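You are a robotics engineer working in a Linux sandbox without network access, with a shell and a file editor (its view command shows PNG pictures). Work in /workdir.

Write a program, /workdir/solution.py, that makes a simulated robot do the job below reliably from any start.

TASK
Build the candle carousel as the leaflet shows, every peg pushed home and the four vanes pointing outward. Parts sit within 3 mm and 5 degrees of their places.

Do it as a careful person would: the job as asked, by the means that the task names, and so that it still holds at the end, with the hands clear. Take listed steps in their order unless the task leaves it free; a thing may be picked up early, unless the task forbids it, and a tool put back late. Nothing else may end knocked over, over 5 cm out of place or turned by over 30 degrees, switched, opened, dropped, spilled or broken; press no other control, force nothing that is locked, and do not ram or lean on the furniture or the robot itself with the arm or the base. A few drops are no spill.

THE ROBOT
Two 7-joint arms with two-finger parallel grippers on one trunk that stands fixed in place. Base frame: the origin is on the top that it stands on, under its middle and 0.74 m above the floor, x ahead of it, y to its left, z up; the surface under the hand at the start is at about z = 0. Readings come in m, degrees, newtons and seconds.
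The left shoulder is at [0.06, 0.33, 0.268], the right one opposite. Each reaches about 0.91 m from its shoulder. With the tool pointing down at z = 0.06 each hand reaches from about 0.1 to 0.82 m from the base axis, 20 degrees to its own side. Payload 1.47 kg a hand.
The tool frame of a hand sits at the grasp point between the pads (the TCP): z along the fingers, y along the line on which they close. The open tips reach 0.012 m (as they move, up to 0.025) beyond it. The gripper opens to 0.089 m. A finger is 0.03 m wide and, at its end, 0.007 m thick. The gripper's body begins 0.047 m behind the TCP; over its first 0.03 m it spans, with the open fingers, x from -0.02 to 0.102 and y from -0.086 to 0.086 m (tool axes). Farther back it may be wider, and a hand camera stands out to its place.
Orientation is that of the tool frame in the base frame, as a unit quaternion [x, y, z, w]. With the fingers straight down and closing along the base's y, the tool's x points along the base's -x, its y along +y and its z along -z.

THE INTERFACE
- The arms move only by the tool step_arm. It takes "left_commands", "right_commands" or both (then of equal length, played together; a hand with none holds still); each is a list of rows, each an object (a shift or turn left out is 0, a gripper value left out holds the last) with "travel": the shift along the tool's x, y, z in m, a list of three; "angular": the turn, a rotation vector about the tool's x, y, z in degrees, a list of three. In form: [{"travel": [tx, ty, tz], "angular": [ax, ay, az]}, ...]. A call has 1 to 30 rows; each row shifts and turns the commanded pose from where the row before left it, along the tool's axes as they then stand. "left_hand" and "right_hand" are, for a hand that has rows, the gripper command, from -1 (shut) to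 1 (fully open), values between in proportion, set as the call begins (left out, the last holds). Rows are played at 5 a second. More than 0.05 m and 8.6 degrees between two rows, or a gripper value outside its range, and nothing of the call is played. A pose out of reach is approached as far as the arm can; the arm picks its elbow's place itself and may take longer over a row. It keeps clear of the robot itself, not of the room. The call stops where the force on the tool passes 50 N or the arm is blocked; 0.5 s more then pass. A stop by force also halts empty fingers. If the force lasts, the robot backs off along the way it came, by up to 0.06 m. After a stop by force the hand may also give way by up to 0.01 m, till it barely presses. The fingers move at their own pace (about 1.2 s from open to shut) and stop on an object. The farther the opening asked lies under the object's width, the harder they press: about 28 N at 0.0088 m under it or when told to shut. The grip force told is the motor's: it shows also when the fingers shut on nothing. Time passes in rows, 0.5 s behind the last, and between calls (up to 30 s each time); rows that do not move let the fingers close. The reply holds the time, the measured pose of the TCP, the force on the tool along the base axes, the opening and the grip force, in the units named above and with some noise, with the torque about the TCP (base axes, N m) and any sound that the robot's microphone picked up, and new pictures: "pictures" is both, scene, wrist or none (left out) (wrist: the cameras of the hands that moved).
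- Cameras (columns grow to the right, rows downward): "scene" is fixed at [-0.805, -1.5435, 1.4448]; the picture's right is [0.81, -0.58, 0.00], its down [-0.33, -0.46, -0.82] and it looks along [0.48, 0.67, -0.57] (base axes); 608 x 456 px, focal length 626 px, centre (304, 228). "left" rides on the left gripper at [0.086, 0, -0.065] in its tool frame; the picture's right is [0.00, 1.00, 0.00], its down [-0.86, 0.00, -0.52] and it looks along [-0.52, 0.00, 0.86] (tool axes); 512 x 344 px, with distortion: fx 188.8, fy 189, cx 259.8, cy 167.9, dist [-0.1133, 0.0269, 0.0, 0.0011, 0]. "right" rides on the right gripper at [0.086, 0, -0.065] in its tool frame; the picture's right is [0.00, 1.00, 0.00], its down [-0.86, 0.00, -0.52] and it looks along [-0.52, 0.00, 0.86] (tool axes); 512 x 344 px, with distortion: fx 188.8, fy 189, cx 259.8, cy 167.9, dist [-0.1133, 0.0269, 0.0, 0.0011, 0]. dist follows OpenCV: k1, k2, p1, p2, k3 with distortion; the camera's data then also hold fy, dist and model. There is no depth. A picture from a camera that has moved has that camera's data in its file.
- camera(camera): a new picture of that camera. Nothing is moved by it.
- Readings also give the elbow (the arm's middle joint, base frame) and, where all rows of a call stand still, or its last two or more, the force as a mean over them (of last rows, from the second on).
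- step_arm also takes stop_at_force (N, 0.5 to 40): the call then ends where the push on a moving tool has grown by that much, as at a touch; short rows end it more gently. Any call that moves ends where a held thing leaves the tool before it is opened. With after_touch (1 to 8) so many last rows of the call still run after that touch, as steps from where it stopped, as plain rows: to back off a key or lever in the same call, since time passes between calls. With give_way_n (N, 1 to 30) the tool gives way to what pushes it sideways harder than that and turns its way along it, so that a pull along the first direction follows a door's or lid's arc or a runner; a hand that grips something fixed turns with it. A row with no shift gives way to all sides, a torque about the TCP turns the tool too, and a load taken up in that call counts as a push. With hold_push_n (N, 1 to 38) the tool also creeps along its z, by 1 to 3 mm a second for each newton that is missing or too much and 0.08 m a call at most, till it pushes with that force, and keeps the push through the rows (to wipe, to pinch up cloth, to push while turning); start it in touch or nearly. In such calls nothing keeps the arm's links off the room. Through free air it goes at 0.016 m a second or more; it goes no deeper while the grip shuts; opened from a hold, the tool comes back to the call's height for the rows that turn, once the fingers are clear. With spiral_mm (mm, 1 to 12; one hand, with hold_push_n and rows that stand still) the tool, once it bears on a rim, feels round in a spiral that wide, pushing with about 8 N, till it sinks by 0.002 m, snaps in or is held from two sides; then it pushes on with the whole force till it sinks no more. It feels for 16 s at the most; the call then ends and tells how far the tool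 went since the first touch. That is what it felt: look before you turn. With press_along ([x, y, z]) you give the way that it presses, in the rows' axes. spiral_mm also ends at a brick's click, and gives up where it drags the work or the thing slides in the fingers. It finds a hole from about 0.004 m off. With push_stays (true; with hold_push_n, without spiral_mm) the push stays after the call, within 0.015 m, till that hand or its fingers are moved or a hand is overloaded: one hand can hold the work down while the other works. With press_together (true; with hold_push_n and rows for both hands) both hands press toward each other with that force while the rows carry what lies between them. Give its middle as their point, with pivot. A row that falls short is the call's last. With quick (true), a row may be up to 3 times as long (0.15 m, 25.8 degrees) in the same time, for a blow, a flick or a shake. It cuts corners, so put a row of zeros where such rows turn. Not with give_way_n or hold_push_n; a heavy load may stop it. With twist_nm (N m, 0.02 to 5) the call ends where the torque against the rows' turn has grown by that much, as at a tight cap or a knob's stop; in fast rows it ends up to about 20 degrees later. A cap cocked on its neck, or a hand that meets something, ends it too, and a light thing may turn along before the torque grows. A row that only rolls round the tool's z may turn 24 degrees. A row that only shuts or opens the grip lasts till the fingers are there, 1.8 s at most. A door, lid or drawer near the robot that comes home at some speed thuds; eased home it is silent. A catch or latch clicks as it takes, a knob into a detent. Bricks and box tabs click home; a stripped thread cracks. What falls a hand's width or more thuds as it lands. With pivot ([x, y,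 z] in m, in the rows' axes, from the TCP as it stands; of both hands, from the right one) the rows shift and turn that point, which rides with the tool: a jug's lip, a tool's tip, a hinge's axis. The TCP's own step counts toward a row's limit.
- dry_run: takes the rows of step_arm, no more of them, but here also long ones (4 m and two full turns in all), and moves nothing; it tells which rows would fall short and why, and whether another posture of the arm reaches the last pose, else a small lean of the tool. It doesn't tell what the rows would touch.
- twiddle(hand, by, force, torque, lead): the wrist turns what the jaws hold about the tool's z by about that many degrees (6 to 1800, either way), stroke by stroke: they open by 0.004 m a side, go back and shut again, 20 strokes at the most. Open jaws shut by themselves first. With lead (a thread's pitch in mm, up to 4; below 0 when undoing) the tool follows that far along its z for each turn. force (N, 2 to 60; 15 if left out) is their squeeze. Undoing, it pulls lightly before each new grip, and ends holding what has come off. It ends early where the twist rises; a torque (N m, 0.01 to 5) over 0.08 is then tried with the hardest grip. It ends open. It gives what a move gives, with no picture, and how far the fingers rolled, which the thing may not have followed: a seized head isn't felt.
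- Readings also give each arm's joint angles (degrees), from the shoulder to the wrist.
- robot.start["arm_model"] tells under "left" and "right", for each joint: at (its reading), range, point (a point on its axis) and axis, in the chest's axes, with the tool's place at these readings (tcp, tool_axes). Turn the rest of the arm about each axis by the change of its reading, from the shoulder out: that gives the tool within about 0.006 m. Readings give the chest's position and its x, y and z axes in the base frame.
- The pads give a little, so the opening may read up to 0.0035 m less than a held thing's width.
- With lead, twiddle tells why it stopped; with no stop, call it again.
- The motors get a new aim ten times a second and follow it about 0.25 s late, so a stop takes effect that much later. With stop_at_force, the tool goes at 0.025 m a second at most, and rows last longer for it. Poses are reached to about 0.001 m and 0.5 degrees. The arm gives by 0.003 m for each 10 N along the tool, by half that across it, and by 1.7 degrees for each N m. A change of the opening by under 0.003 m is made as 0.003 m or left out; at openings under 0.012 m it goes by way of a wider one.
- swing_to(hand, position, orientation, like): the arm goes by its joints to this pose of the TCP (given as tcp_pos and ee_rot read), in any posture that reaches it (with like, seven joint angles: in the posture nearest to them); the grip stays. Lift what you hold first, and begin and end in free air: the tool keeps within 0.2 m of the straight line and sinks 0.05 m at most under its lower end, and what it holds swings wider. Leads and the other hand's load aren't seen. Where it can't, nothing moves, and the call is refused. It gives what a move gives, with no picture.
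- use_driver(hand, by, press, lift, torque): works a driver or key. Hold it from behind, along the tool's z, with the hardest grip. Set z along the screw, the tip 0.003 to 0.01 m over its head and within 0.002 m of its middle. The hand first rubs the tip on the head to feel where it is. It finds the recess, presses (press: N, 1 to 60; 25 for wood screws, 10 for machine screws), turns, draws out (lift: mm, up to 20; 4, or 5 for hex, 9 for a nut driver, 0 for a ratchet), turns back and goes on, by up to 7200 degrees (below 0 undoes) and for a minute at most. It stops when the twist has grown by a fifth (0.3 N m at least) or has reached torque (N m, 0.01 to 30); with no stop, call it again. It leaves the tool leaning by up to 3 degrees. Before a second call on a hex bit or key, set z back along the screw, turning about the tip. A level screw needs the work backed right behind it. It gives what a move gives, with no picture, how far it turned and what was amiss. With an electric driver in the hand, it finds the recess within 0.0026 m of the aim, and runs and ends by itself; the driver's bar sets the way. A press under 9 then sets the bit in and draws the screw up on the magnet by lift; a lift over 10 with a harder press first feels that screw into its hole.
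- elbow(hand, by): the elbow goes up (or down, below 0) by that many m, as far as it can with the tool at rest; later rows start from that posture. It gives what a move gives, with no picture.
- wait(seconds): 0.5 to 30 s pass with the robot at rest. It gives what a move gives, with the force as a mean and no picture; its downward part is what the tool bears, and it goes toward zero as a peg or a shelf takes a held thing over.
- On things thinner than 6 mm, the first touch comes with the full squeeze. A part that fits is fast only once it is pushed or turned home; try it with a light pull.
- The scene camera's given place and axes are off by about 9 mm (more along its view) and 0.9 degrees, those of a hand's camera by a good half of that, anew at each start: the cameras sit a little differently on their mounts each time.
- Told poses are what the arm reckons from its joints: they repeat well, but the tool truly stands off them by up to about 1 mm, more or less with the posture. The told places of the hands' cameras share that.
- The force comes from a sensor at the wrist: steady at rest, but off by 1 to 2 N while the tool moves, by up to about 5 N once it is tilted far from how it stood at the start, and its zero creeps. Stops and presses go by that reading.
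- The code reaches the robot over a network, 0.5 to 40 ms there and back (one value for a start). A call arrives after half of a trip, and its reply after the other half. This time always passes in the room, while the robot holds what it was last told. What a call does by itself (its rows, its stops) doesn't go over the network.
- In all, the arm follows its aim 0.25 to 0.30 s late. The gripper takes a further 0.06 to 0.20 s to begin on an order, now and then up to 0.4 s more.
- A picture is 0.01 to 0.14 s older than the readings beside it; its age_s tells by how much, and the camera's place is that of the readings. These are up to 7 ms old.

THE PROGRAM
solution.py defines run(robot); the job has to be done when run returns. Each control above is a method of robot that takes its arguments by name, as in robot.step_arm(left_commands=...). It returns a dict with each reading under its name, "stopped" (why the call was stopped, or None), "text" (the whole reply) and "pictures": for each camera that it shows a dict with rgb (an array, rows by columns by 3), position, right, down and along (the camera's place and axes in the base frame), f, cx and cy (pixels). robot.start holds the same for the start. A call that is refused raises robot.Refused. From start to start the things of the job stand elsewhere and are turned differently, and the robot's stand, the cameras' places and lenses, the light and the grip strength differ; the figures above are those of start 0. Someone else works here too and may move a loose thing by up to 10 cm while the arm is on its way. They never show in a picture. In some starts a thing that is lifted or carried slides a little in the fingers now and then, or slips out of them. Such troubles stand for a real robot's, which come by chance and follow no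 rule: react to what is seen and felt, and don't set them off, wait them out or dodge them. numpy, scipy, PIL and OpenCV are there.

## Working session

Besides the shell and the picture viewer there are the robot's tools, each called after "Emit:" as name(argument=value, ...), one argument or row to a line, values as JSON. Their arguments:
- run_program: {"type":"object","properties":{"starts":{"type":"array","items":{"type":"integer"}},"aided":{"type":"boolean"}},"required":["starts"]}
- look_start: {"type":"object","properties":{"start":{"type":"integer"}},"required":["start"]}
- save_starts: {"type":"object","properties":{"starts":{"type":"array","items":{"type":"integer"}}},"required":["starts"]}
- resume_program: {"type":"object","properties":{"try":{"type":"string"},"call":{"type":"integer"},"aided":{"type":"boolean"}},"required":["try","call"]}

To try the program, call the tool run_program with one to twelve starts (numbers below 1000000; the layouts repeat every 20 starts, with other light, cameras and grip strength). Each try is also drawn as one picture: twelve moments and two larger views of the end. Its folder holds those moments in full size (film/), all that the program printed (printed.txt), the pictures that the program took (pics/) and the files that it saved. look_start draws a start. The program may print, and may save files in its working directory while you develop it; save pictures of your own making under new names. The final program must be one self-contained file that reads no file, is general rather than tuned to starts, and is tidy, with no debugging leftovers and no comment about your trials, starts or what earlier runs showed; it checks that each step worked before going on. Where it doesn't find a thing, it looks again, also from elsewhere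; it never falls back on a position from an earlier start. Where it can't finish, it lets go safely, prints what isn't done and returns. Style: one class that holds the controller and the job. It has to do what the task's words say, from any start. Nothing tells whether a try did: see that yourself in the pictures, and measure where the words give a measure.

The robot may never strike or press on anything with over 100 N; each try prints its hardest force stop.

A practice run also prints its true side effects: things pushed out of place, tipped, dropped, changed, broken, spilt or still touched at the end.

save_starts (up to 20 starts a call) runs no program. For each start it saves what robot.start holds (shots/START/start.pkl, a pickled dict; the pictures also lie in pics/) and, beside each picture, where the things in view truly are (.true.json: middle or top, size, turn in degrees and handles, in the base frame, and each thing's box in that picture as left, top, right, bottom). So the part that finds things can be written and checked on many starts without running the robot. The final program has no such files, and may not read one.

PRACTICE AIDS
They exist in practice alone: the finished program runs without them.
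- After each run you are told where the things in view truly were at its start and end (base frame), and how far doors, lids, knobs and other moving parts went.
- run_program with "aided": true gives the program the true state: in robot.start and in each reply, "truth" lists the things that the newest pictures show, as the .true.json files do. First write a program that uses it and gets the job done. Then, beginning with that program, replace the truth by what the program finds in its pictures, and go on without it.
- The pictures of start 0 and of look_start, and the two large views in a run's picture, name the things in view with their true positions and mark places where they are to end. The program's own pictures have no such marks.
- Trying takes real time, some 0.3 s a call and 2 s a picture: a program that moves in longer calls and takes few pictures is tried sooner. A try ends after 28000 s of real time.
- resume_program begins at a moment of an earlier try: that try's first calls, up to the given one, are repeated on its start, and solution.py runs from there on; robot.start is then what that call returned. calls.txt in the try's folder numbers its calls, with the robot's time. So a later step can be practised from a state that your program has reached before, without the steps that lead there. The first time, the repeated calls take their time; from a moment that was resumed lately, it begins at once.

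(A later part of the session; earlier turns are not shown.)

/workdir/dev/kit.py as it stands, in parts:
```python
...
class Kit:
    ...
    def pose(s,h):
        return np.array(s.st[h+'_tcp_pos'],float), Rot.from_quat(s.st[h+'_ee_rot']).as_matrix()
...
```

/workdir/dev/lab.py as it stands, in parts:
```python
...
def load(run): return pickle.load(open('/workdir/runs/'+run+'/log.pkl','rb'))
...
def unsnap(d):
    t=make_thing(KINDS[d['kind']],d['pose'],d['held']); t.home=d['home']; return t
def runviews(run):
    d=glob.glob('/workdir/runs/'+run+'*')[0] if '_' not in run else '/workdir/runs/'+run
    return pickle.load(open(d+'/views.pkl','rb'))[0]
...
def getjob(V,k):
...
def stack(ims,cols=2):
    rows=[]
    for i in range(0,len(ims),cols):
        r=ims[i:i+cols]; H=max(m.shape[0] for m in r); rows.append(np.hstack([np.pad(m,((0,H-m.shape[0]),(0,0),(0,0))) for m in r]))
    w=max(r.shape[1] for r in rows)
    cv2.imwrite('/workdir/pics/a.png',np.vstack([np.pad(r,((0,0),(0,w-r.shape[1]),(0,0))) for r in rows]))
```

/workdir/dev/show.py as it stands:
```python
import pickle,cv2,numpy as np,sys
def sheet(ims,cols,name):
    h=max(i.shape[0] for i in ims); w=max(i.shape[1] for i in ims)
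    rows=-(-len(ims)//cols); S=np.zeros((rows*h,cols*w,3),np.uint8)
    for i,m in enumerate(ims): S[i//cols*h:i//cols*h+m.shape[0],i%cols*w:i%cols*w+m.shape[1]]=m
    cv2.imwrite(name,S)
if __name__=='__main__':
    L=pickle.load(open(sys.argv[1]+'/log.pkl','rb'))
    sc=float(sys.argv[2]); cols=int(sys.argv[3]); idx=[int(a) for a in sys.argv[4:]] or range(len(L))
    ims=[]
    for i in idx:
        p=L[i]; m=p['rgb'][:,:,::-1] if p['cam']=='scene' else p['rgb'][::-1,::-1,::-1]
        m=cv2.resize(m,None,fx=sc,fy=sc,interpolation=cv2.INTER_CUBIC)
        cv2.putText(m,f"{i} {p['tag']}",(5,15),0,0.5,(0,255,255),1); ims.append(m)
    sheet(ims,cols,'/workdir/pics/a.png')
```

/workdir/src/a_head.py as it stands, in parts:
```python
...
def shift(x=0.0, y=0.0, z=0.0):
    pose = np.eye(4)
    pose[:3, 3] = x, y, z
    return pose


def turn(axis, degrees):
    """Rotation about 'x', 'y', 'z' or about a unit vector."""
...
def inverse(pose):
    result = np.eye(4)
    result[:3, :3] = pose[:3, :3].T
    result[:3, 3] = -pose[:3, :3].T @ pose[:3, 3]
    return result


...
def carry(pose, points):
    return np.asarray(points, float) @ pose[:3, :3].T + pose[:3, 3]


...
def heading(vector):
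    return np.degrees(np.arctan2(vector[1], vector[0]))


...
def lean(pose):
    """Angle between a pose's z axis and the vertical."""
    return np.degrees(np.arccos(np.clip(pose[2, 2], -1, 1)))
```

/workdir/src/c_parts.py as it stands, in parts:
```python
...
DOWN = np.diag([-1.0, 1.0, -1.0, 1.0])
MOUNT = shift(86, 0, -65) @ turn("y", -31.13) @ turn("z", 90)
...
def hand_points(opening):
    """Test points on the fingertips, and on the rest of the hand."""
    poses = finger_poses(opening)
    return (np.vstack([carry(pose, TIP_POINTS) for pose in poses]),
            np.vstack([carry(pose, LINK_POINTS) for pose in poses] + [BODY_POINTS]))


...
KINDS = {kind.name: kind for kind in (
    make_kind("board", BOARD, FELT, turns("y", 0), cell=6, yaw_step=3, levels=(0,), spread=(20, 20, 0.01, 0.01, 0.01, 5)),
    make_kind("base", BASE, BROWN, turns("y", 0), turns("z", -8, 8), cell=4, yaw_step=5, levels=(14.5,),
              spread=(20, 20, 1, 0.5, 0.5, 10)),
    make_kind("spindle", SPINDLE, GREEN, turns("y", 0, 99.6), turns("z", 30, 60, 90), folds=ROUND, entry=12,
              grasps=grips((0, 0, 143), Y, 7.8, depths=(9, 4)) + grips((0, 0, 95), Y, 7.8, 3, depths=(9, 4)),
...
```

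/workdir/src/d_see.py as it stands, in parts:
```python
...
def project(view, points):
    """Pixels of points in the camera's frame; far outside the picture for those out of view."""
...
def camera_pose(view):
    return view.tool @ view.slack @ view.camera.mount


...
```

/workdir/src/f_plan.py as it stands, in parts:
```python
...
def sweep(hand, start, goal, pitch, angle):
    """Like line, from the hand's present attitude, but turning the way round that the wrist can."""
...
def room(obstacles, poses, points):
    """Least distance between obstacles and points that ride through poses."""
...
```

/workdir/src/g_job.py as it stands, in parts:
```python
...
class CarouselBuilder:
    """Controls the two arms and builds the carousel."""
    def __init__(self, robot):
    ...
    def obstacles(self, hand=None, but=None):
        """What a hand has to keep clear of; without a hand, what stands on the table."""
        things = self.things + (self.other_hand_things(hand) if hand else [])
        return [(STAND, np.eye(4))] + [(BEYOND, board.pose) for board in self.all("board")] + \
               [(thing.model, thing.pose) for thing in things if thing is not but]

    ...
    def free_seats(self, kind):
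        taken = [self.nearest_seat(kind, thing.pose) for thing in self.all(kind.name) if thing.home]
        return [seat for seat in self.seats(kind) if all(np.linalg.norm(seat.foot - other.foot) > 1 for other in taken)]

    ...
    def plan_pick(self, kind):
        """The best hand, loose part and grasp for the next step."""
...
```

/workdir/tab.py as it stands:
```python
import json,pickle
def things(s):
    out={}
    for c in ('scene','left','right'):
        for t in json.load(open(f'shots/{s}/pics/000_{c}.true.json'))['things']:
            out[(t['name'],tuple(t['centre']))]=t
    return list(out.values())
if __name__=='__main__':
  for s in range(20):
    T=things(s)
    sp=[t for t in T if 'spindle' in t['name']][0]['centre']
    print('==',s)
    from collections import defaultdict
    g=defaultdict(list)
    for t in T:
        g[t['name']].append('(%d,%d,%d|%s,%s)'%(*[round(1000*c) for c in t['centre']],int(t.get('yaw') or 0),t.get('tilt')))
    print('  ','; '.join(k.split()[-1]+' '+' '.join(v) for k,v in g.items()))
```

```bash
cd /workdir; cat dev/lab.py dev/ed.py dev/lg.sh; ls dev; python3 tab.py; bash dev/lg.sh 020_start1 0 2000 170 "      " | grep -n -E "==|!!|plan|seat " | tail -40
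```

```text
import os; os.environ['OMP_NUM_THREADS']='1'; os.environ['OPENBLAS_NUM_THREADS']='1'
import pickle,glob,time,json,sys
for f in sorted(glob.glob('/workdir/src/[a-g]*.py')): exec(compile(open(f).read(),f,'exec'))
from show import sheet
np.set_printoptions(precision=2,suppress=True,linewidth=170)
def load(run): return pickle.load(open('/workdir/runs/'+run+'/log.pkl','rb'))
def camrec(x=None):
    m=MOUNT.copy()
    if x is not None: m=shift(*x[:3])@m@from_twist(np.r_[0,0,0,x[3:]])
    return Record(mount=m)
def raw_view(p,cam):
    u,_,v=np.linalg.svd(np.array([p['right'],p['down'],p['along']]).T); T=np.eye(4); T[:3,:3]=u@v; T[:3,3]=np.array(p['position'])*1000
    return Record(image=p['rgb'].astype(np.float32)/255,rgb=p['rgb'],lens=(p['f'],p['fy'],p['cx'],p['cy'],*p['dist']),tool=T@inverse(MOUNT),slack=np.eye(4),camera=cam,opening=1000*p.get('width',.089),looks=read_colours(p['rgb']))
COL=[(128,128,128),(255,255,255),(255,128,0),(0,255,255),(255,0,255),(0,255,0),(0,0,255),(0,200,255),(255,255,0),(255,0,128),(200,200,200),(50,50,50)]
def overlay(view,things,s=3,box=None,only=None,flip=True):
    m=cv2.resize(view.rgb[:,:,::-1],None,fx=s,fy=s,interpolation=cv2.INTER_CUBIC); allp=[]
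    for k,t in enumerate(things):
        if only is not None and not any(t is o for o in only): continue
        e=visible_edges(view,things,k,5000)
        if not len(e.points): continue
        px=project(view,carry(in_camera(view,t),e.points)); allp.append(px)
        for p,w in zip(px,e.sides): cv2.circle(m,tuple(np.int32(((p+.5)*s-.5)*16)),12,(0,255,255) if w[0]!=w[1] else (255,0,255),-1,cv2.LINE_AA,4)
    if box=='auto' and allp:
        p=np.vstack(allp); box=(*np.maximum(p.min(0)-12,0),*(p.max(0)+12))
    if box is not None and box!='auto': b=np.int32(np.array(box)*s); m=m[b[1]:b[3],b[0]:b[2]]
    return m[::-1,::-1].copy() if flip else m

def paint(v):
    k=list(COLOURS); c=np.array([(0,0,0),(235,235,235),(170,110,60),(100,190,240),(30,50,130),(0,200,0),(0,0,255),(0,140,160),(255,120,255),(90,0,90),(0,0,0),(0,0,0)],float)
    return np.uint8(np.einsum('khw,kc->hwc',v.looks[k]/255,c[k]))[::-1,::-1].copy()

NAMES={'carousel base':'base','tree spindle':'spindle','turned pillar':'pillar','yoke bar':'yoke','rotor hub':'hub','wooden vane':'vane','carousel candle':'candle','parts board':'board'}
MID=dict(base=(0,0,15.5),spindle=(0,0,90),pillar=(0,0,69),yoke=(0,0,8),hub=(0,0,10),vane=(43.5,0,1.5),candle=(0,0,37.5),board=(0,0,14))
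def truths(L):
    out={}
    for p in L:
        for t in p['truth'] or []:
            if 'centre' in t: out[(t['name'],tuple(np.round(t['centre'],2)))]=t
    return list(out.values())
def versus(t,TR):
    c=carry(t.pose,MID[t.kind.name]); o=[x for x in TR if NAMES.get(x['name'])==t.kind.name]
    if not o: return 'no truth'
    x=min(o,key=lambda x:np.linalg.norm(np.array(x['centre'])*1000-c))
    return f"{t.kind.name} {c.round(0)} err {(c-np.array(x['centre'])*1000).round(1)} yaw {heading(t.pose[:3,0]):.0f}/{x['yaw']:.0f} tilt {lean(t.pose):.0f}/{x['tilt']:.0f} sc {t.score:.2f} n {t.shown:.0f}"

def unsnap(d):
    t=make_thing(KINDS[d['kind']],d['pose'],d['held']); t.home=d['home']; return t
def runviews(run):
    d=glob.glob('/workdir/runs/'+run+'*')[0] if '_' not in run else '/workdir/runs/'+run
    return pickle.load(open(d+'/views.pkl','rb'))[0]
def getview(V,k,after=False):
    """view k, the things then (or at the next view), the load"""
    d=V[k]; s=V[min(k+after,len(V)-1)]['state']; h=s['hands'][d['hand']]
    rgb=cv2.imdecode(d['png'],cv2.IMREAD_COLOR)
    v=make_view(rgb,d['lens'],d['tool'],Record(mount=h['mount']),d['opening']); v.rgb=rgb; v.truth=d['truth']; v.site=h['site']
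    return v,[unsnap(x) for x in s['things']],h['load'] and unsnap(h['load'])
def getjob(V,k):
    d=V[k]; s=d['state']; j=CarouselBuilder.__new__(CarouselBuilder); j.note=lambda r:None; CarouselBuilder.__init__(j,Record(start=None))
    j.things=[unsnap(x) for x in s['things']]
    if j.things: j.things[1].surveyed=s['surveyed']
    for h,x in zip(j.hands,s['hands']):
        for key in x:
            if key not in('load','grasp'): setattr(h,key,x[key])
        h.gripped=x.get('gripped',x['load'] and x['load']['pose']); h.load=x['load'] and unsnap(x['load']); h.grasp=h.load and h.load.kind.grasps[min(x['grasp'],len(h.load.kind.grasps)-1)]
    h=j.hands[d['hand']]; rgb=cv2.imdecode(d['png'],cv2.IMREAD_COLOR)
    v=make_view(rgb,d['lens'],d['tool'],h,d['opening']); v.rgb=rgb; v.truth=d['truth']
    return j,h,v
def stack(ims,cols=2):
    rows=[]
    for i in range(0,len(ims),cols):
        r=ims[i:i+cols]; H=max(m.shape[0] for m in r); rows.append(np.hstack([np.pad(m,((0,H-m.shape[0]),(0,0),(0,0))) for m in r]))
    w=max(r.shape[1] for r in rows)
    cv2.imwrite('/workdir/pics/a.png',np.vstack([np.pad(r,((0,0),(0,w-r.shape[1]),(0,0))) for r in rows]))
def sub(f,a,b):
    f='/workdir/'+f; s=open(f).read(); assert s.count(a)==1,(s.count(a),f,a); open(f,'w').write(s.replace(a,b))
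def between(f,a,b,new):
    f='/workdir/'+f; s=open(f).read(); assert s.count(a)==1,(s.count(a),a); i=s.index(a); j=s.index(b,i+1); open(f,'w').write(s[:i]+new+s[j:])
G='src/g_job.py'
#!/bin/bash
# lg.sh RUN [from_t] [to_t] [width] [exclude]
awk -v a=${2:-0} -v b=${3:-99999} '$1>=a && $1<=b' /workdir/runs/$1/log.txt | grep -Ev "${5:-XXXX}" | sed -E -e 's/ +/ /g' -e 's/\[ /[/g' | cut -c1-${4:-220}
G.json
__pycache__
ba.py
c1.py
c2.py
c3.py
c4.py
c5.py
e1.py
e2.py
e3.py
e4.py
e5.py
e6.py
e7.py
e8.py
e9.py
ed.py
geo.py
hook.py
kit.py
l1.py
l2.py
lab.py
lg.sh
m1.py
m2.py
m3.py
m4.py
mounts.pkl
p1.py
p2.py
p3.py
p4.py
p5.py
p6.py
refine.py
s1.py
s2.py
s3.py
shapes.py
show.py
t1.py
t2.py
t3.py
t4.py
t5.py
t6.py
t7.py
v.py
x1.py
x2.py
x3.py
== 0
   base (275,-25,28|-90,0); spindle (320,115,102|-90,0); pillar (315,190,82|-90,0) (315,245,82|-90,0); bar (395,165,20|-90,0); hub (390,-140,22|-90,0); vane (55,-196,12|22,77) (275,-253,28|-90,3) (335,-253,28|-90,3) (395,-253,28|-90,3); candle (230,115,50|-90,0) (230,160,50|-90,0) (230,205,50|-90,0) (230,250,50|-90,0); leaflet (556,-207,133|-90,0); t-shirt (574,136,35|0,None)
== 1
   base (234,-39,28|107,0); spindle (320,115,102|-90,0); pillar (315,190,82|-90,0) (315,245,82|-90,0); bar (395,165,20|-90,0); hub (402,-67,22|7,0); vane (173,-248,24|111,77) (275,-253,28|-90,3) (335,-253,28|-90,3) (395,-253,28|-90,3); candle (230,115,50|-90,0) (230,160,50|-90,0) (230,205,50|-90,0) (230,250,50|-90,0); t-shirt (574,136,35|0,None); leaflet (550,-225,133|-90,0)
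== 2
   base (294,-14,28|-77,0); spindle (370,165,102|-90,0); pillar (365,240,82|-90,0) (365,295,82|-90,0); bar (445,215,20|-90,0); hub (440,-90,22|-90,0); vane (325,-203,28|-90,3) (385,-203,28|-90,3) (445,-203,28|-90,3); candle (280,165,50|-90,0) (280,210,50|-90,0) (280,255,50|-90,0) (280,300,50|-90,0); leaflet (603,-166,133|-90,0); t-shirt (624,186,35|0,None); board (340,25,14|-90,0)
== 3
   base (275,-25,28|-90,0); spindle (320,115,102|-90,0); pillar (315,190,82|-90,0) (315,245,82|-90,0); bar (400,130,20|-92,0); hub (339,-156,22|91,0); vane (162,-240,15|-40,15) (275,-253,28|-90,3) (335,-253,28|-90,3) (395,-253,28|-90,3); candle (230,115,50|-90,0) (230,160,50|-90,0) (230,205,50|-90,0) (230,250,50|-90,0); leaflet (550,-225,133|-90,0); board (290,-25,14|-90,0)
== 4
   base (325,25,28|-90,0); spindle (370,165,102|-90,0); pillar (365,240,82|-90,0) (365,295,82|-90,0); bar (460,182,20|75,0); hub (440,-90,22|-90,0); vane (162,-206,17|171,77) (325,-203,28|-90,3) (385,-203,28|-90,3) (339,-120,24|-174,77); candle (280,165,50|-90,0) (280,210,50|-90,0) (280,255,50|-90,0) (280,300,50|-90,0); leaflet (600,-175,133|-90,0); board (340,25,14|-90,0)
== 5
   base (325,25,28|-90,0); spindle (370,165,102|-90,0); pillar (365,240,82|-90,0) (365,295,82|-90,0); bar (445,215,20|-90,0); hub (440,-90,22|-90,0); vane (134,-174,11|141,168) (325,-203,28|-90,3) (385,-203,28|-90,3) (445,-203,28|-90,3); candle (280,165,50|-90,0) (280,210,50|-90,0) (280,255,50|-90,0) (280,300,50|-90,0); leaflet (600,-175,133|-90,0); board (340,25,14|-90,0)
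== 6
   base (275,-25,28|-90,0); spindle (320,115,102|-90,0); pillar (315,190,82|-90,0) (315,245,82|-90,0); bar (404,127,20|91,0); hub (390,-140,22|-90,0); vane (128,-231,13|-130,37) (275,-253,28|-90,3) (335,-253,28|-90,3) (395,-253,28|-90,3); candle (230,115,50|-90,0) (230,160,50|-90,0) (230,205,50|-90,0) (230,250,50|-90,0); leaflet (550,-225,133|-90,0); board (290,-25,14|-90,0)
== 7
   base (276,13,28|-35,0); spindle (345,183,102|-97,0); pillar (365,240,82|-90,0) (365,295,82|-90,0); bar (431,244,20|78,0); hub (440,-90,22|-90,0); vane (202,-210,15|-63,15) (325,-203,28|-90,3) (385,-203,28|-90,3) (445,-203,28|-90,3); candle (280,165,50|-90,0) (280,210,50|-90,0) (280,255,50|-90,0) (280,300,50|-90,0); leaflet (600,-175,133|-90,0); board (340,25,14|-90,0)
== 8
   base (325,25,28|-90,0); spindle (337,185,102|12,0); pillar (365,240,82|-90,0) (365,295,82|-90,0); bar (445,215,20|-90,0); hub (440,-90,22|-90,0); vane (227,-255,18|-171,29) (325,-203,28|-90,3) (385,-203,28|-90,3) (445,-203,28|-90,3); candle (280,165,50|-90,0) (280,210,50|-90,0) (280,255,50|-90,0) (280,300,50|-90,0); leaflet (606,-142,133|-91,0); t-shirt (624,186,35|0,None)
== 9
   base (293,-14,28|89,0); spindle (431,7,102|110,0); pillar (365,240,82|-90,0) (365,295,82|-90,0); bar (426,198,20|-73,0); hub (440,-90,22|-90,0); vane (157,-198,7|-105,33) (325,-203,28|-90,3) (385,-203,28|-90,3) (445,-203,28|-90,3); candle (280,165,50|-90,0) (280,210,50|-90,0) (280,255,50|-90,0) (280,300,50|-90,0); leaflet (600,-175,133|-90,0); board (340,25,14|-90,0)
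== 10
   base (325,25,28|-90,0); spindle (370,165,102|-90,0); pillar (365,240,82|-90,0) (365,295,82|-90,0); bar (445,215,20|-90,0); hub (440,-90,22|-90,0); vane (203,-172,15|-60,15) (325,-203,28|-90,3) (385,-203,28|-90,3) (445,-203,28|-90,3); candle (280,165,50|-90,0) (280,210,50|-90,0) (280,255,50|-90,0) (280,300,50|-90,0); leaflet (600,-175,133|-90,0); board (340,25,14|-90,0)
== 11
   base (304,-5,28|20,0); spindle (370,165,102|-90,0); pillar (365,240,82|-90,0) (365,295,82|-90,0); bar (445,215,20|-90,0); hub (469,89,22|-87,0); vane (213,-187,24|-94,77) (325,-203,28|-90,3) (385,-203,28|-90,3) (445,-203,28|-90,3); candle (280,165,50|-90,0) (280,210,50|-90,0) (280,255,50|-90,0) (280,300,50|-90,0); leaflet (600,-175,133|-90,0); t-shirt (624,186,35|0,None)
== 12
   base (325,25,28|-90,0); spindle (356,183,102|-176,0); pillar (365,240,82|-90,0) (365,295,82|-90,0); bar (465,134,20|94,0); hub (440,-90,22|-90,0); vane (180,-245,18|139,83) (324,-115,24|-180,77) (385,-203,28|-90,3) (445,-203,28|-90,3); candle (280,165,50|-90,0) (280,210,50|-90,0) (280,255,50|-90,0) (280,300,50|-90,0); leaflet (600,-175,133|-90,0); board (340,25,14|-90,0)
== 13
   base (282,20,28|-98,0); spindle (347,169,102|-26,0); pillar (365,240,82|-90,0) (365,295,82|-90,0); bar (445,215,20|-90,0); hub (453,52,22|9,0); vane (216,-230,17|-156,26) (269,-134,24|-161,6) (385,-203,28|-90,3) (445,-203,28|-90,3); candle (280,165,50|-90,0) (280,210,50|-90,0) (280,255,50|-90,0) (280,300,50|-90,0); leaflet (600,-175,133|-90,0); board (340,25,14|-90,0)
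== 14
   base (275,-25,28|-90,0); spindle (320,115,102|-90,0); pillar (315,190,82|-90,0) (315,245,82|-90,0); bar (428,100,20|93,0); hub (390,-140,22|-90,0); vane (189,-233,24|-19,6) (263,-138,24|-12,77) (335,-253,28|-90,3) (395,-253,28|-90,3); candle (230,115,50|-90,0) (230,160,50|-90,0) (230,205,50|-90,0) (230,250,50|-90,0); leaflet (550,-225,133|-90,0); t-shirt (574,136,35|0,None)
== 15
   base (325,25,28|-90,0); spindle (370,165,102|-90,0); pillar (365,240,82|-90,0) (365,295,82|-90,0); bar (445,215,20|-90,0); hub (327,-105,22|96,0); vane (216,-226,16|171,33) (325,-203,28|-90,3) (385,-203,28|-90,3) (445,-203,28|-90,3); candle (280,165,50|-90,0) (280,210,50|-90,0) (280,255,50|-90,0) (280,300,50|-90,0); board (340,25,14|-90,0); leaflet (600,-175,133|-90,0)
== 16
   base (325,25,28|-90,0); spindle (370,165,102|-90,0); pillar (365,240,82|-90,0) (365,295,82|-90,0); bar (445,215,20|-90,0); hub (440,-90,22|-90,0); vane (210,-251,16|-145,23) (325,-203,28|-90,3) (385,-203,28|-90,3) (445,-203,28|-90,3); candle (280,165,50|-90,0) (280,210,50|-90,0) (280,255,50|-90,0) (280,300,50|-90,0); t-shirt (624,186,35|0,None); board (340,25,14|-90,0)
== 17
   base (250,-91,28|-94,0); spindle (286,122,102|-110,0); pillar (315,190,82|-90,0) (315,245,82|-90,0); bar (395,165,20|-90,0); hub (407,-48,22|91,0); vane (185,-283,24|121,77) (275,-253,28|-90,3) (335,-253,28|-90,3) (415,-231,24|83,7); candle (230,115,50|-90,0) (230,160,50|-90,0) (230,205,50|-90,0) (230,250,50|-90,0); t-shirt (574,136,35|0,None); leaflet (550,-225,133|-90,0)
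== 18
   base (310,-10,28|-95,0); spindle (384,151,102|-90,0); pillar (379,226,82|-90,0) (379,281,82|-90,0); bar (459,201,20|-90,0); hub (471,-26,22|179,0); vane (176,-176,12|86,77) (339,-217,28|-90,4) (399,-217,28|-90,3) (459,-217,28|-90,3); candle (294,151,50|-90,0) (294,196,50|-90,0) (294,241,50|-90,0) (294,286,50|-90,0); leaflet (601,-175,133|-90,0); board (354,11,14|-90,0)
== 19
   base (305,-20,28|-1,0); spindle (370,165,102|-90,0); pillar (365,240,82|-90,0) (365,295,82|-90,0); bar (445,215,20|-90,0); hub (440,-90,22|-90,0); vane (231,-330,11|-170,168) (325,-203,28|-90,3) (385,-203,28|-90,3) (445,-203,28|-90,3); candle (280,165,50|-90,0) (280,210,50|-90,0) (280,255,50|-90,0) (280,300,50|-90,0); t-shirt (624,186,35|0,None); board (340,25,14|-90,0)
26: 48.8 18.8 == pick spindle call 23
27: 73.0 22.5 plan ('left', '[321 115 172] yaw 135 tilt 0', 'site', [0, 0, 143], 'w', 7.8, 25.8, 'cost 3.3') dry 25
30: 96.8 22.8 == deliver left call 61
33: 97.6 23.4 seat [235 -40 187] yaw 107 tilt 0 cost 0.2
41: 124.5 24.2 == pick pillar call 84
42: 130.5 29.0 plan ('left', '[316 190 142] yaw 105 tilt 0', 'site', [0, 0, 108], 'w', 16, 34, 'cost 3.1') dry 41
45: 154.5 29.2 == deliver left call 113
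48: 155.2 29.9 seat [250 -89 158] yaw 107 tilt 0 cost -1.6
56: 191.4 31.2 == pick pillar call 142
57: 198.0 35.2 plan ('left', '[318 244 131] yaw 150 tilt 15', 'site', [0, 0, 108], 'w', 16, 34, 'cost 3.6') dry 59
60: 221.0 35.3 == deliver left call 173
63: 221.7 35.8 seat [221 10 147] yaw -103 tilt 14 cost -0.1
71: 251.1 36.9 == pick yoke call 196
72: 259.0 37.4 plan ('left', '[397 165 41] yaw 90 tilt 1', 'site', [0, 0, 8], 'w', 24, 42, 'cost 5.8') dry 69
75: 279.2 37.6 == deliver left call 219
78: 280.0 37.9 seat [236 -40 181] yaw 107 tilt 0 cost 1.5
87: 351.2 39.2 == pick candle call 279
88: 356.4 58.4 plan ('left', '[233 254 85] yaw -120 tilt 15', 'site', [0, 0, 56], 'w', 14, 32, 'cost 3.0') dry 75
91: 401.2 58.6 == deliver left call 300
94: 402.0 59.0 seat [276 18 101] yaw -163 tilt 15 cost -1.0
102: 433.0 60.1 == pick candle call 326
103: 438.7 80.5 plan ('left', '[233 209 85] yaw -120 tilt 15', 'site', [0, 0, 56], 'w', 14, 32, 'cost 3.3') dry 83
106: 480.9 80.6 == deliver left call 346
109: 481.6 81.2 seat [195 -98 101] yaw 17 tilt 15 cost -0.7
117: 520.3 82.7 == pick candle call 373
118: 520.3 82.7 !! pick RuntimeError('the left hand has no free way')
144: 568.7 92.5 == pick candle call 397
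145: 584.8 115.6 plan ('left', '[232 164 86] yaw -105 tilt 15', 'site', [0, 0, 56], 'w', 14, 32, 'cost 4.8') dry 96
148: 631.1 115.8 == deliver left call 423
151: 631.8 116.3 seat [301 -65 101] yaw -163 tilt 15 cost 0.7
159: 662.7 117.6 == pick candle call 448
160: 668.9 137.1 plan None dry 105
161: 668.9 137.1 !! pick RuntimeError('no candle is in sight that a hand can take')
187: 739.0 146.0 == pick candle call 482
188: 753.9 165.6 plan None dry 113
189: 753.9 165.6 !! pick RuntimeError('no candle is in sight that a hand can take')
```

```bash
cd /workdir; cat >> dev/lab.py <<'EOF'
class FakeRobot:
    start=None; Refused=KeyError; n=0
    def dry_run(s,**k): s.n+=1; return dict(text='every row is in reach')
def markjob(run,call,parked=True):
    s=pickle.load(open('/workdir/runs/'+run+'/views.pkl','rb'))[1][call]
    j=CarouselBuilder.__new__(CarouselBuilder); j.note=lambda r:None; CarouselBuilder.__init__(j,FakeRobot())
    j.things=[unsnap(x) for x in s['things']]; j.things[1].surveyed=s['surveyed']
    for h,x in zip(j.hands,s['hands']):
        for key in x:
            if key not in('load','grasp'): setattr(h,key,x[key])
        h.load=x['load'] and unsnap(x['load']); h.grasp=h.load and h.load.kind.grasps[min(x['grasp'],len(h.load.kind.grasps)-1)]
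        if parked: h.pose=shift(230, 440 * h.side, 390) @ turn("z", 130 * h.side) @ DOWN; h.roll=0
        h.told=h.pose@inverse(h.offset)
    return j
def brief(p): return f"{p[:3,3].round().astype(int)} yaw {heading(-p[:3,0]):.0f} tilt {180-lean(p):.0f}"
EOF
cat > dev/q1.py <<'EOF'
from lab import *
import lab
j=markjob('020_start1',373,False); h=j.hands[0]; print(brief(h.pose),h.opening,h.roll)
goal=shift(230, 440 * h.side, 390) @ turn("z", 130 * h.side) @ DOWN
points=np.vstack(hand_points(round(h.opening)))
start,end=(shift(z=390-p[2,3])@p for p in (h.pose,goal))
for p in [start]+sweep(h,start,end,40,20): print(brief(p),[round(room([o],[p],points)) for o in j.obstacles(h)[:2]])
for run,call,kind in (('020_start1',448,'candle'),('020_start7',596,'vane')):
    j=markjob(run,call); k=KINDS[kind]; print(run,[s.foot.round() for s in j.free_seats(k)])
    ch=lab.cheapest
    def spy(options,*tests,patience=4000):
        st=[[0,0] for t in tests]
        def w(i,t):
            def f(o):
                r=t(o); st[i][r is None]+=1; return r
            return f
        r=ch(options,*[w(i,t) for i,t in enumerate(tests)],patience=patience)
        if tests[0].__qualname__.split('.')[1]!='plan_taking_over' and spy.n<12 or len(tests)==3: print(tests[0].__qualname__.split('.')[1],len(options),st,r and brief(r.pose)); spy.n+=1
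        return r
    spy.n=0
    lab.cheapest=spy
    p=j.plan_pick(k); lab.cheapest=ch
EOF
cd dev; timeout 300 python3 q1.py
```

```text
[ 179 -103  158] yaw 17 tilt 15 88.7 -73.0
[ 179 -103  390] yaw 17 tilt 15 [30, 30]
[183 -64 390] yaw 25 tilt 14 [18, 30]
[186 -25 390] yaw 33 tilt 13 [6, 30]
[190  14 390] yaw 41 tilt 12 [7, 30]
[194  52 390] yaw 50 tilt 11 [21, 30]
[197  91 390] yaw 58 tilt 10 [30, 30]
[201 130 390] yaw 66 tilt 9 [30, 30]
[204 169 390] yaw 74 tilt 8 [30, 30]
[208 207 390] yaw 82 tilt 6 [30, 30]
[212 246 390] yaw 90 tilt 5 [30, 30]
[215 285 390] yaw 98 tilt 4 [30, 30]
[219 324 390] yaw 106 tilt 3 [30, 30]
[223 362 390] yaw 114 tilt 2 [30, 30]
[226 401 390] yaw 122 tilt 1 [30, 30]
[230 440 390] yaw 130 tilt 0 [30, 30]
020_start1 [array([173., -13.,  29.])]
plan_seating 24 [[0, 24], [0, 0]] None
plan_seating 24 [[0, 24], [0, 0]] None
plan_seating 24 [[0, 24], [0, 0]] None
plan_seating 24 [[0, 24], [0, 0]] None
plan_seating 24 [[0, 24], [0, 0]] None
plan_seating 24 [[0, 24], [0, 0]] None
plan_seating 24 [[0, 24], [0, 0]] None
plan_seating 24 [[0, 24], [0, 0]] None
plan_seating 24 [[0, 24], [0, 0]] None
plan_seating 24 [[0, 24], [0, 0]] None
plan_seating 24 [[0, 24], [0, 0]] None
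plan_seating 24 [[0, 24], [0, 0]] None
plan_pick 4736 [[738, 96], [35, 482], [0, 0]] None
020_start7 [array([293.,  14., 204.]), array([272.,  28., 204.])]
plan_seating 2 [[0, 2], [0, 0]] None
plan_seating 2 [[0, 2], [0, 0]] None
plan_pick 224 [[8, 216], [0, 8], [0, 0]] None
```

View /workdir/start0/pics/000_scene.png

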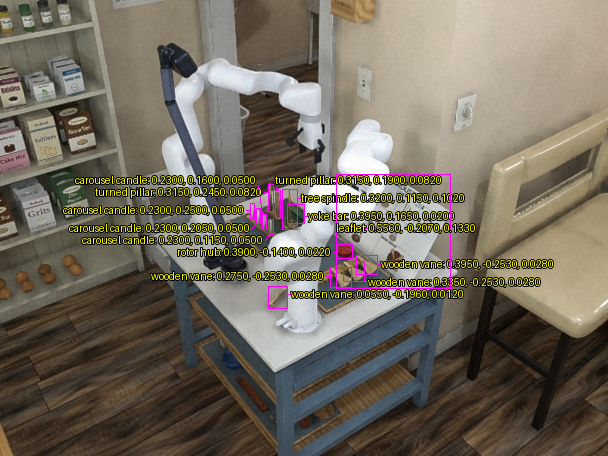

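```bash
cd /workdir; ls runs/020_start7 runs/020_start7/film; cat runs/020_start7/printed.txt | tail -20; grep -h "^.*dry " runs/0*/log.txt | grep -v plan | sed -E 's/^ *[0-9.]+ +[0-9.]+ +//' | sed -E 's/[0-9.]+/N/g' | sort | uniq -c | sort -rn | head -20
```

```text
runs/020_start7:
calls.txt
film
film.png
log.txt
pics
printed.txt
solution.py
views.pkl

runs/020_start7/film:
00_0s.png
01_39s.png
02_97s.png
03_122s.png
04_171s.png
05_238s.png
06_328s.png
07_457s.png
08_625s.png
09_732s.png
10_857s.png
11_1011s.png
Setback: no vane is in sight that a hand can take.
Setback: no vane is in sight that a hand can take.
Setback: the vane is not seen in the fingers.
Not done: vane.
    147 dry left hand would fall short: row N, N, N, N, N (row N: the arm would meet the other arm; short by N m and N
    128 dry left hand would fall short: row N, N (row N: the arm would meet the other arm; short by N m and N degree
     36 dry left hand would fall short: row N, N, N (row N: the arm would meet the other arm; short by N m and N deg
     33 dry left hand would fall short: row N (row N: the arm would meet the other arm; short by N m and N degrees; 
     28 dry left hand would fall short: row N, N, N, N, N (row N: the arm would meet the other arm; short by N m and 
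     14 dry left hand would fall short: row N, N, N, N, N (row N: the arm would meet the other arm; short by N m and
     14 dry left hand would fall short: row N, N, N, N (row N: the arm would meet the other arm; short by N m and N 
     14 dry left hand would fall short: row N, N (row N: the arm would meet the other arm; short by N m and N degre
     12 dry left hand would fall short: row N, N (row N: the arm would meet the other arm; short by N m and N degrees
      4 dry left hand would fall short: row N, N, N (row N: the arm would meet the other arm; short by N m and N degr
      4 dry left hand would fall short: row N, N, N (row N: the arm would meet the other arm; short by N m and N de
      4 dry left hand would fall short: row N (row N: the arm would meet the other arm; short by N m and N degrees;
      2 dry left hand would fall short: row N (row N: the arm would meet the other arm; short by N m and N degrees; a
```

```bash
cd /workdir/dev; cat ../start0/pics/000_scene.json | head -c 900; cat > q2.py <<'EOF'
from lab import *
V=runviews('020_start7')
# views that look toward the trunk
out=[]
for k,d in enumerate(V):
    cam=d['tool']@MOUNT
    for p in ([0,0,100],):
        q=carry(inverse(cam),p); 
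        if q[2]>0: out.append((np.degrees(np.arccos(q[2]/np.linalg.norm(q))),k,cam[:3,3].round()))
for o in sorted(out,key=lambda o:o[0])[:10]: print(o)
EOF
timeout 100 python3 q2.py
```

```text
{"position": [-0.805, -1.5435, 1.4448], "right": [0.8114, -0.5844, 0.0], "down": [-0.334, -0.4637, -0.8206], "along": [0.4796, 0.6659, -0.5714], "f": 626.4, "cx": 304.0, "cy": 228.0, "age_s": 0.04}(np.float64(21.08827796214115), 51, array([336.,  22., 349.]))
(np.float64(25.20930498396947), 50, array([335.,  20., 319.]))
(np.float64(27.44797537227072), 19, array([427., -56., 247.]))
(np.float64(30.76973401819998), 18, array([415., -49., 213.]))
(np.float64(31.013837309176957), 22, array([330., -59., 314.]))
(np.float64(33.84979477698374), 23, array([350., -37., 304.]))
(np.float64(37.43648787916808), 31, array([339., 178., 198.]))
(np.float64(40.693357177614644), 11, array([323., -61., 312.]))
(np.float64(41.251975810091594), 30, array([328., 166., 168.]))
(np.float64(41.959880890807874), 54, array([379., 100., 355.]))
```

View /workdir/runs/020_start7/film/10_857s.png

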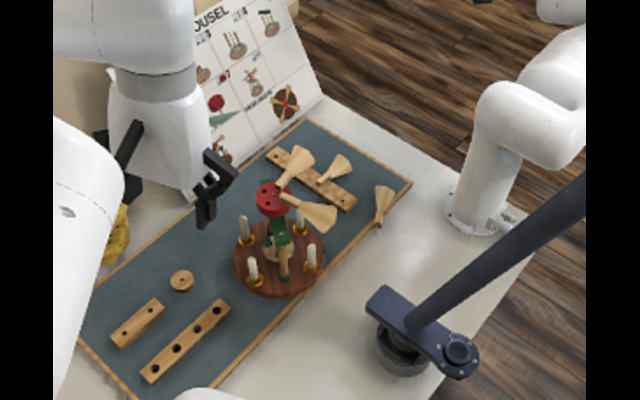

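```bash
cd /workdir/dev; cat > q3.py <<'EOF'
from lab import *
V=runviews('020_start7'); ims=[]
for k in (51,54,19,2):
    j,h,v=getjob(V,k); m=cv2.resize(v.rgb[:,:,::-1],None,fx=1.5,fy=1.5,interpolation=cv2.INTER_CUBIC)
    T=inverse(camera_pose(v))
    for z in (0,50,100,150,200,300):
        for x in (-100,-50,0,50,100):
            p=project(v,carry(T,[[x,0,z]]))[0]; 
            if abs(p).max()<2000: cv2.circle(m,tuple(np.int32(p*1.5)),2,(0,0,255) if x==0 else (0,255,0),-1)
    ims.append(m[::-1,::-1].copy()); print(camera_pose(v)[:3,3])
stack(ims)
EOF
timeout 100 python3 q3.py
```

```text
[326.46  23.49 348.32]
[377.74  94.01 349.78]
[419.13 -58.18 245.69]
[329.2 200.7 355. ]
```

View /workdir/pics/a.png

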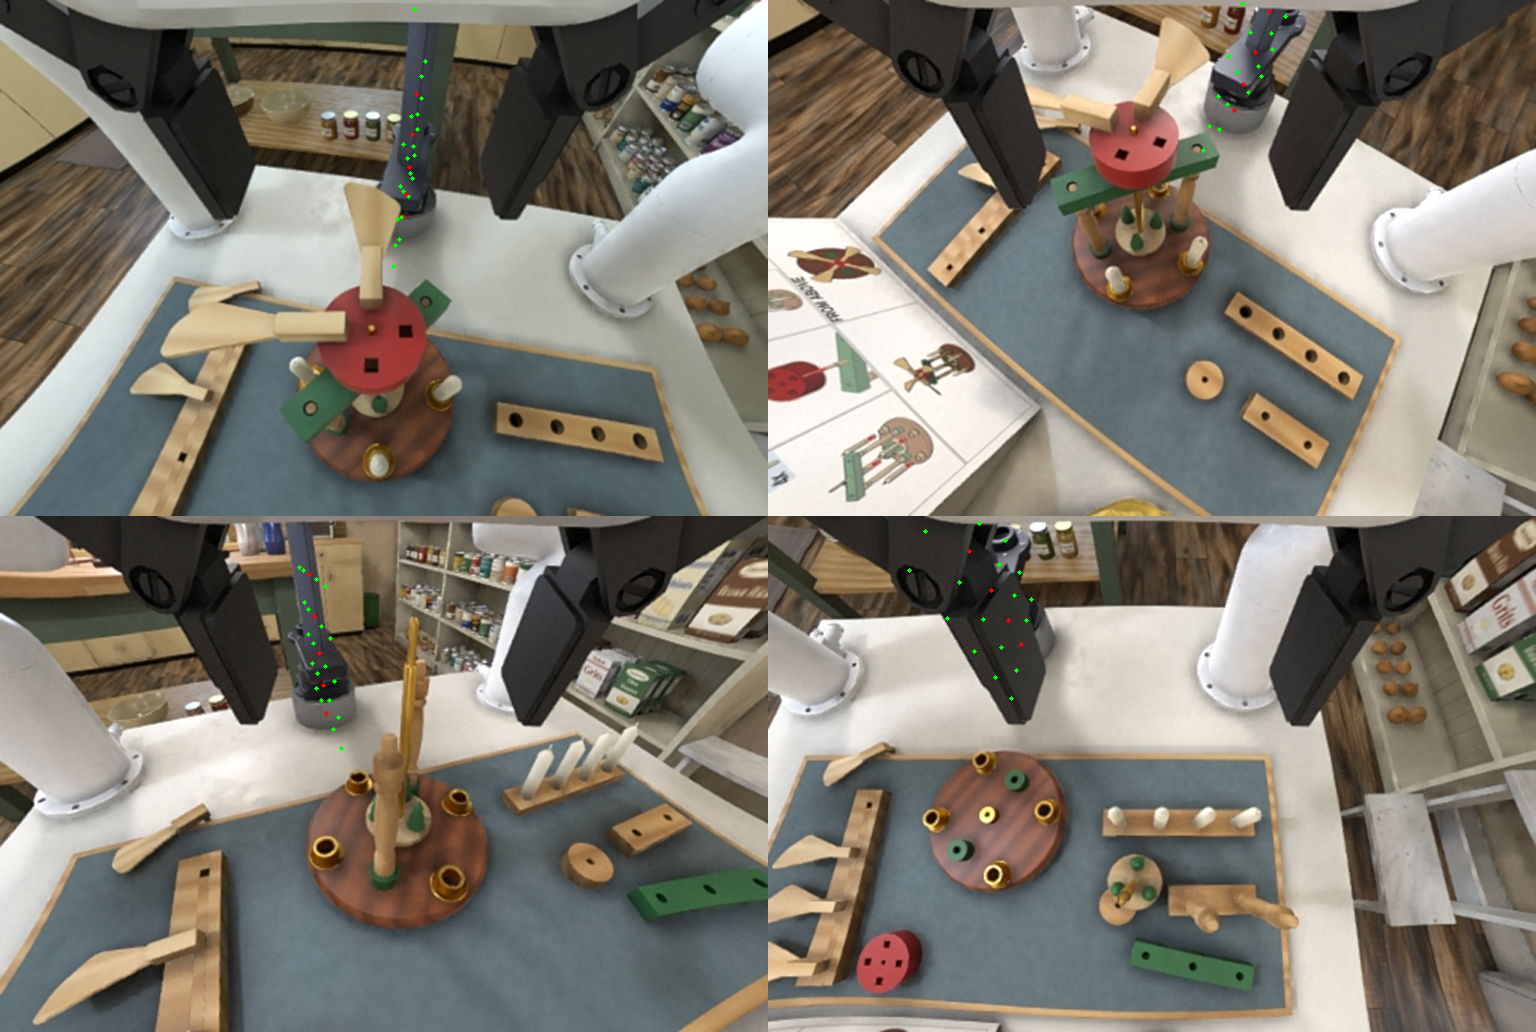

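```bash
cd /workdir/dev; cat > q4.py <<'EOF'
from lab import *
im=cv2.imread('/workdir/runs/020_start7/pics/000_scene.png'); c=json.load(open('/workdir/runs/020_start7/pics/000_scene.json'))
R=np.array([c['right'],c['down'],c['along']]); P=np.array(c['position'])*1000
s=4; m=cv2.resize(im,None,fx=s,fy=s,interpolation=cv2.INTER_CUBIC)
def pr(p):
    q=R@(np.array(p)-P); return (np.array([c['cx'],c['cy']])+c['f']*q[:2]/q[2]+.5)*s
for z in range(0,1001,100):
    for x in range(-200,101,50):
        cv2.circle(m,tuple(np.int32(pr((x,0,z)))),2,(0,0,255) if x==0 else (0,255,0),-1)
a=m[30*s:300*s,120*s:300*s]
V=runviews('020_start7'); 
j,h,v=getjob(V,54); m2=cv2.resize(v.rgb[:,:,::-1],None,fx=6,fy=6,interpolation=cv2.INTER_CUBIC); T=inverse(camera_pose(v))
for z,r in ((0,45),(40,45)):
  for a_ in range(0,360,15):
    p=project(v,carry(T,[[r*np.cos(np.radians(a_)),r*np.sin(np.radians(a_)),z]]))[0]; cv2.circle(m2,tuple(np.int32(p*6)),2,(0,0,255),-1)
for z in (80,100,120):
  for x in range(-100,101,20):
    p=project(v,carry(T,[[x,0,z]]))[0]; cv2.circle(m2,tuple(np.int32(p*6)),2,(0,255,255) if x==0 else (0,255,0),-1)
m2=m2[::-1,::-1][:700,1500:2250]
stack([a,m2])
EOF
timeout 100 python3 q4.py
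```

```text
(no output)
```

View /workdir/pics/a.png

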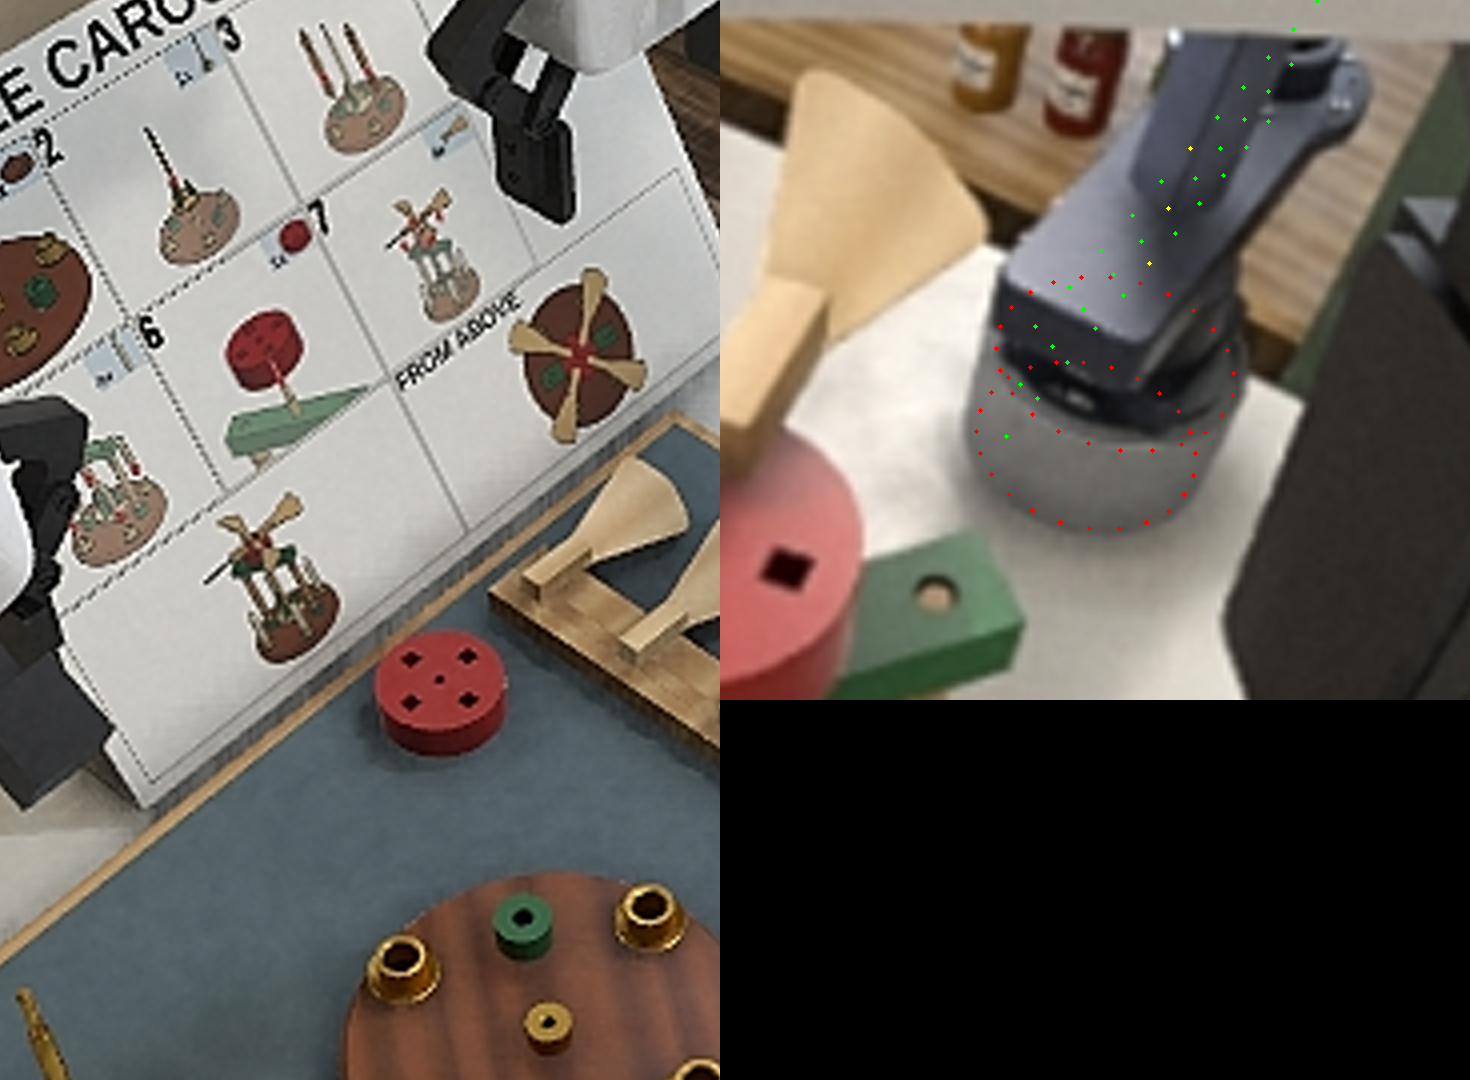

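```bash
cd /workdir/dev; cat > q4.py <<'EOF'
from lab import *
c=json.load(open('/workdir/start0/pics/000_scene.json'))
R=np.array([c['right'],c['down'],c['along']]); P=np.array(c['position'])*1000
for px in ((205,243),(196,200),(181,145),(166,92),(166,55),(185,62)):
    d=R.T@np.array([(px[0]-304)/626.4,(px[1]-228)/626.4,1]); print(px,P-d*P[1]/d[1])
EOF
timeout 100 python3 q4.py; ls ../shots; ls ../shots/0 ../shots/0/pics
```

```text
(205, 243) [-95.67   0.   223.79]
(196, 200) [-109.82    0.    396.6 ]
(181, 145) [-136.84    0.    596.76]
(166, 92) [-161.34    0.    766.88]
(166, 55) [-147.45    0.    868.08]
(185, 62) [-94.89   0.   837.67]
0
1
10
11
12
13
14
15
16
17
18
19
2
3
4
5
6
7
8
9
../shots/0:
pics
start.pkl

../shots/0/pics:
000_left.json
000_left.png
000_left.true.json
000_right.json
000_right.png
000_right.true.json
000_scene.json
000_scene.png
000_scene.true.json
```

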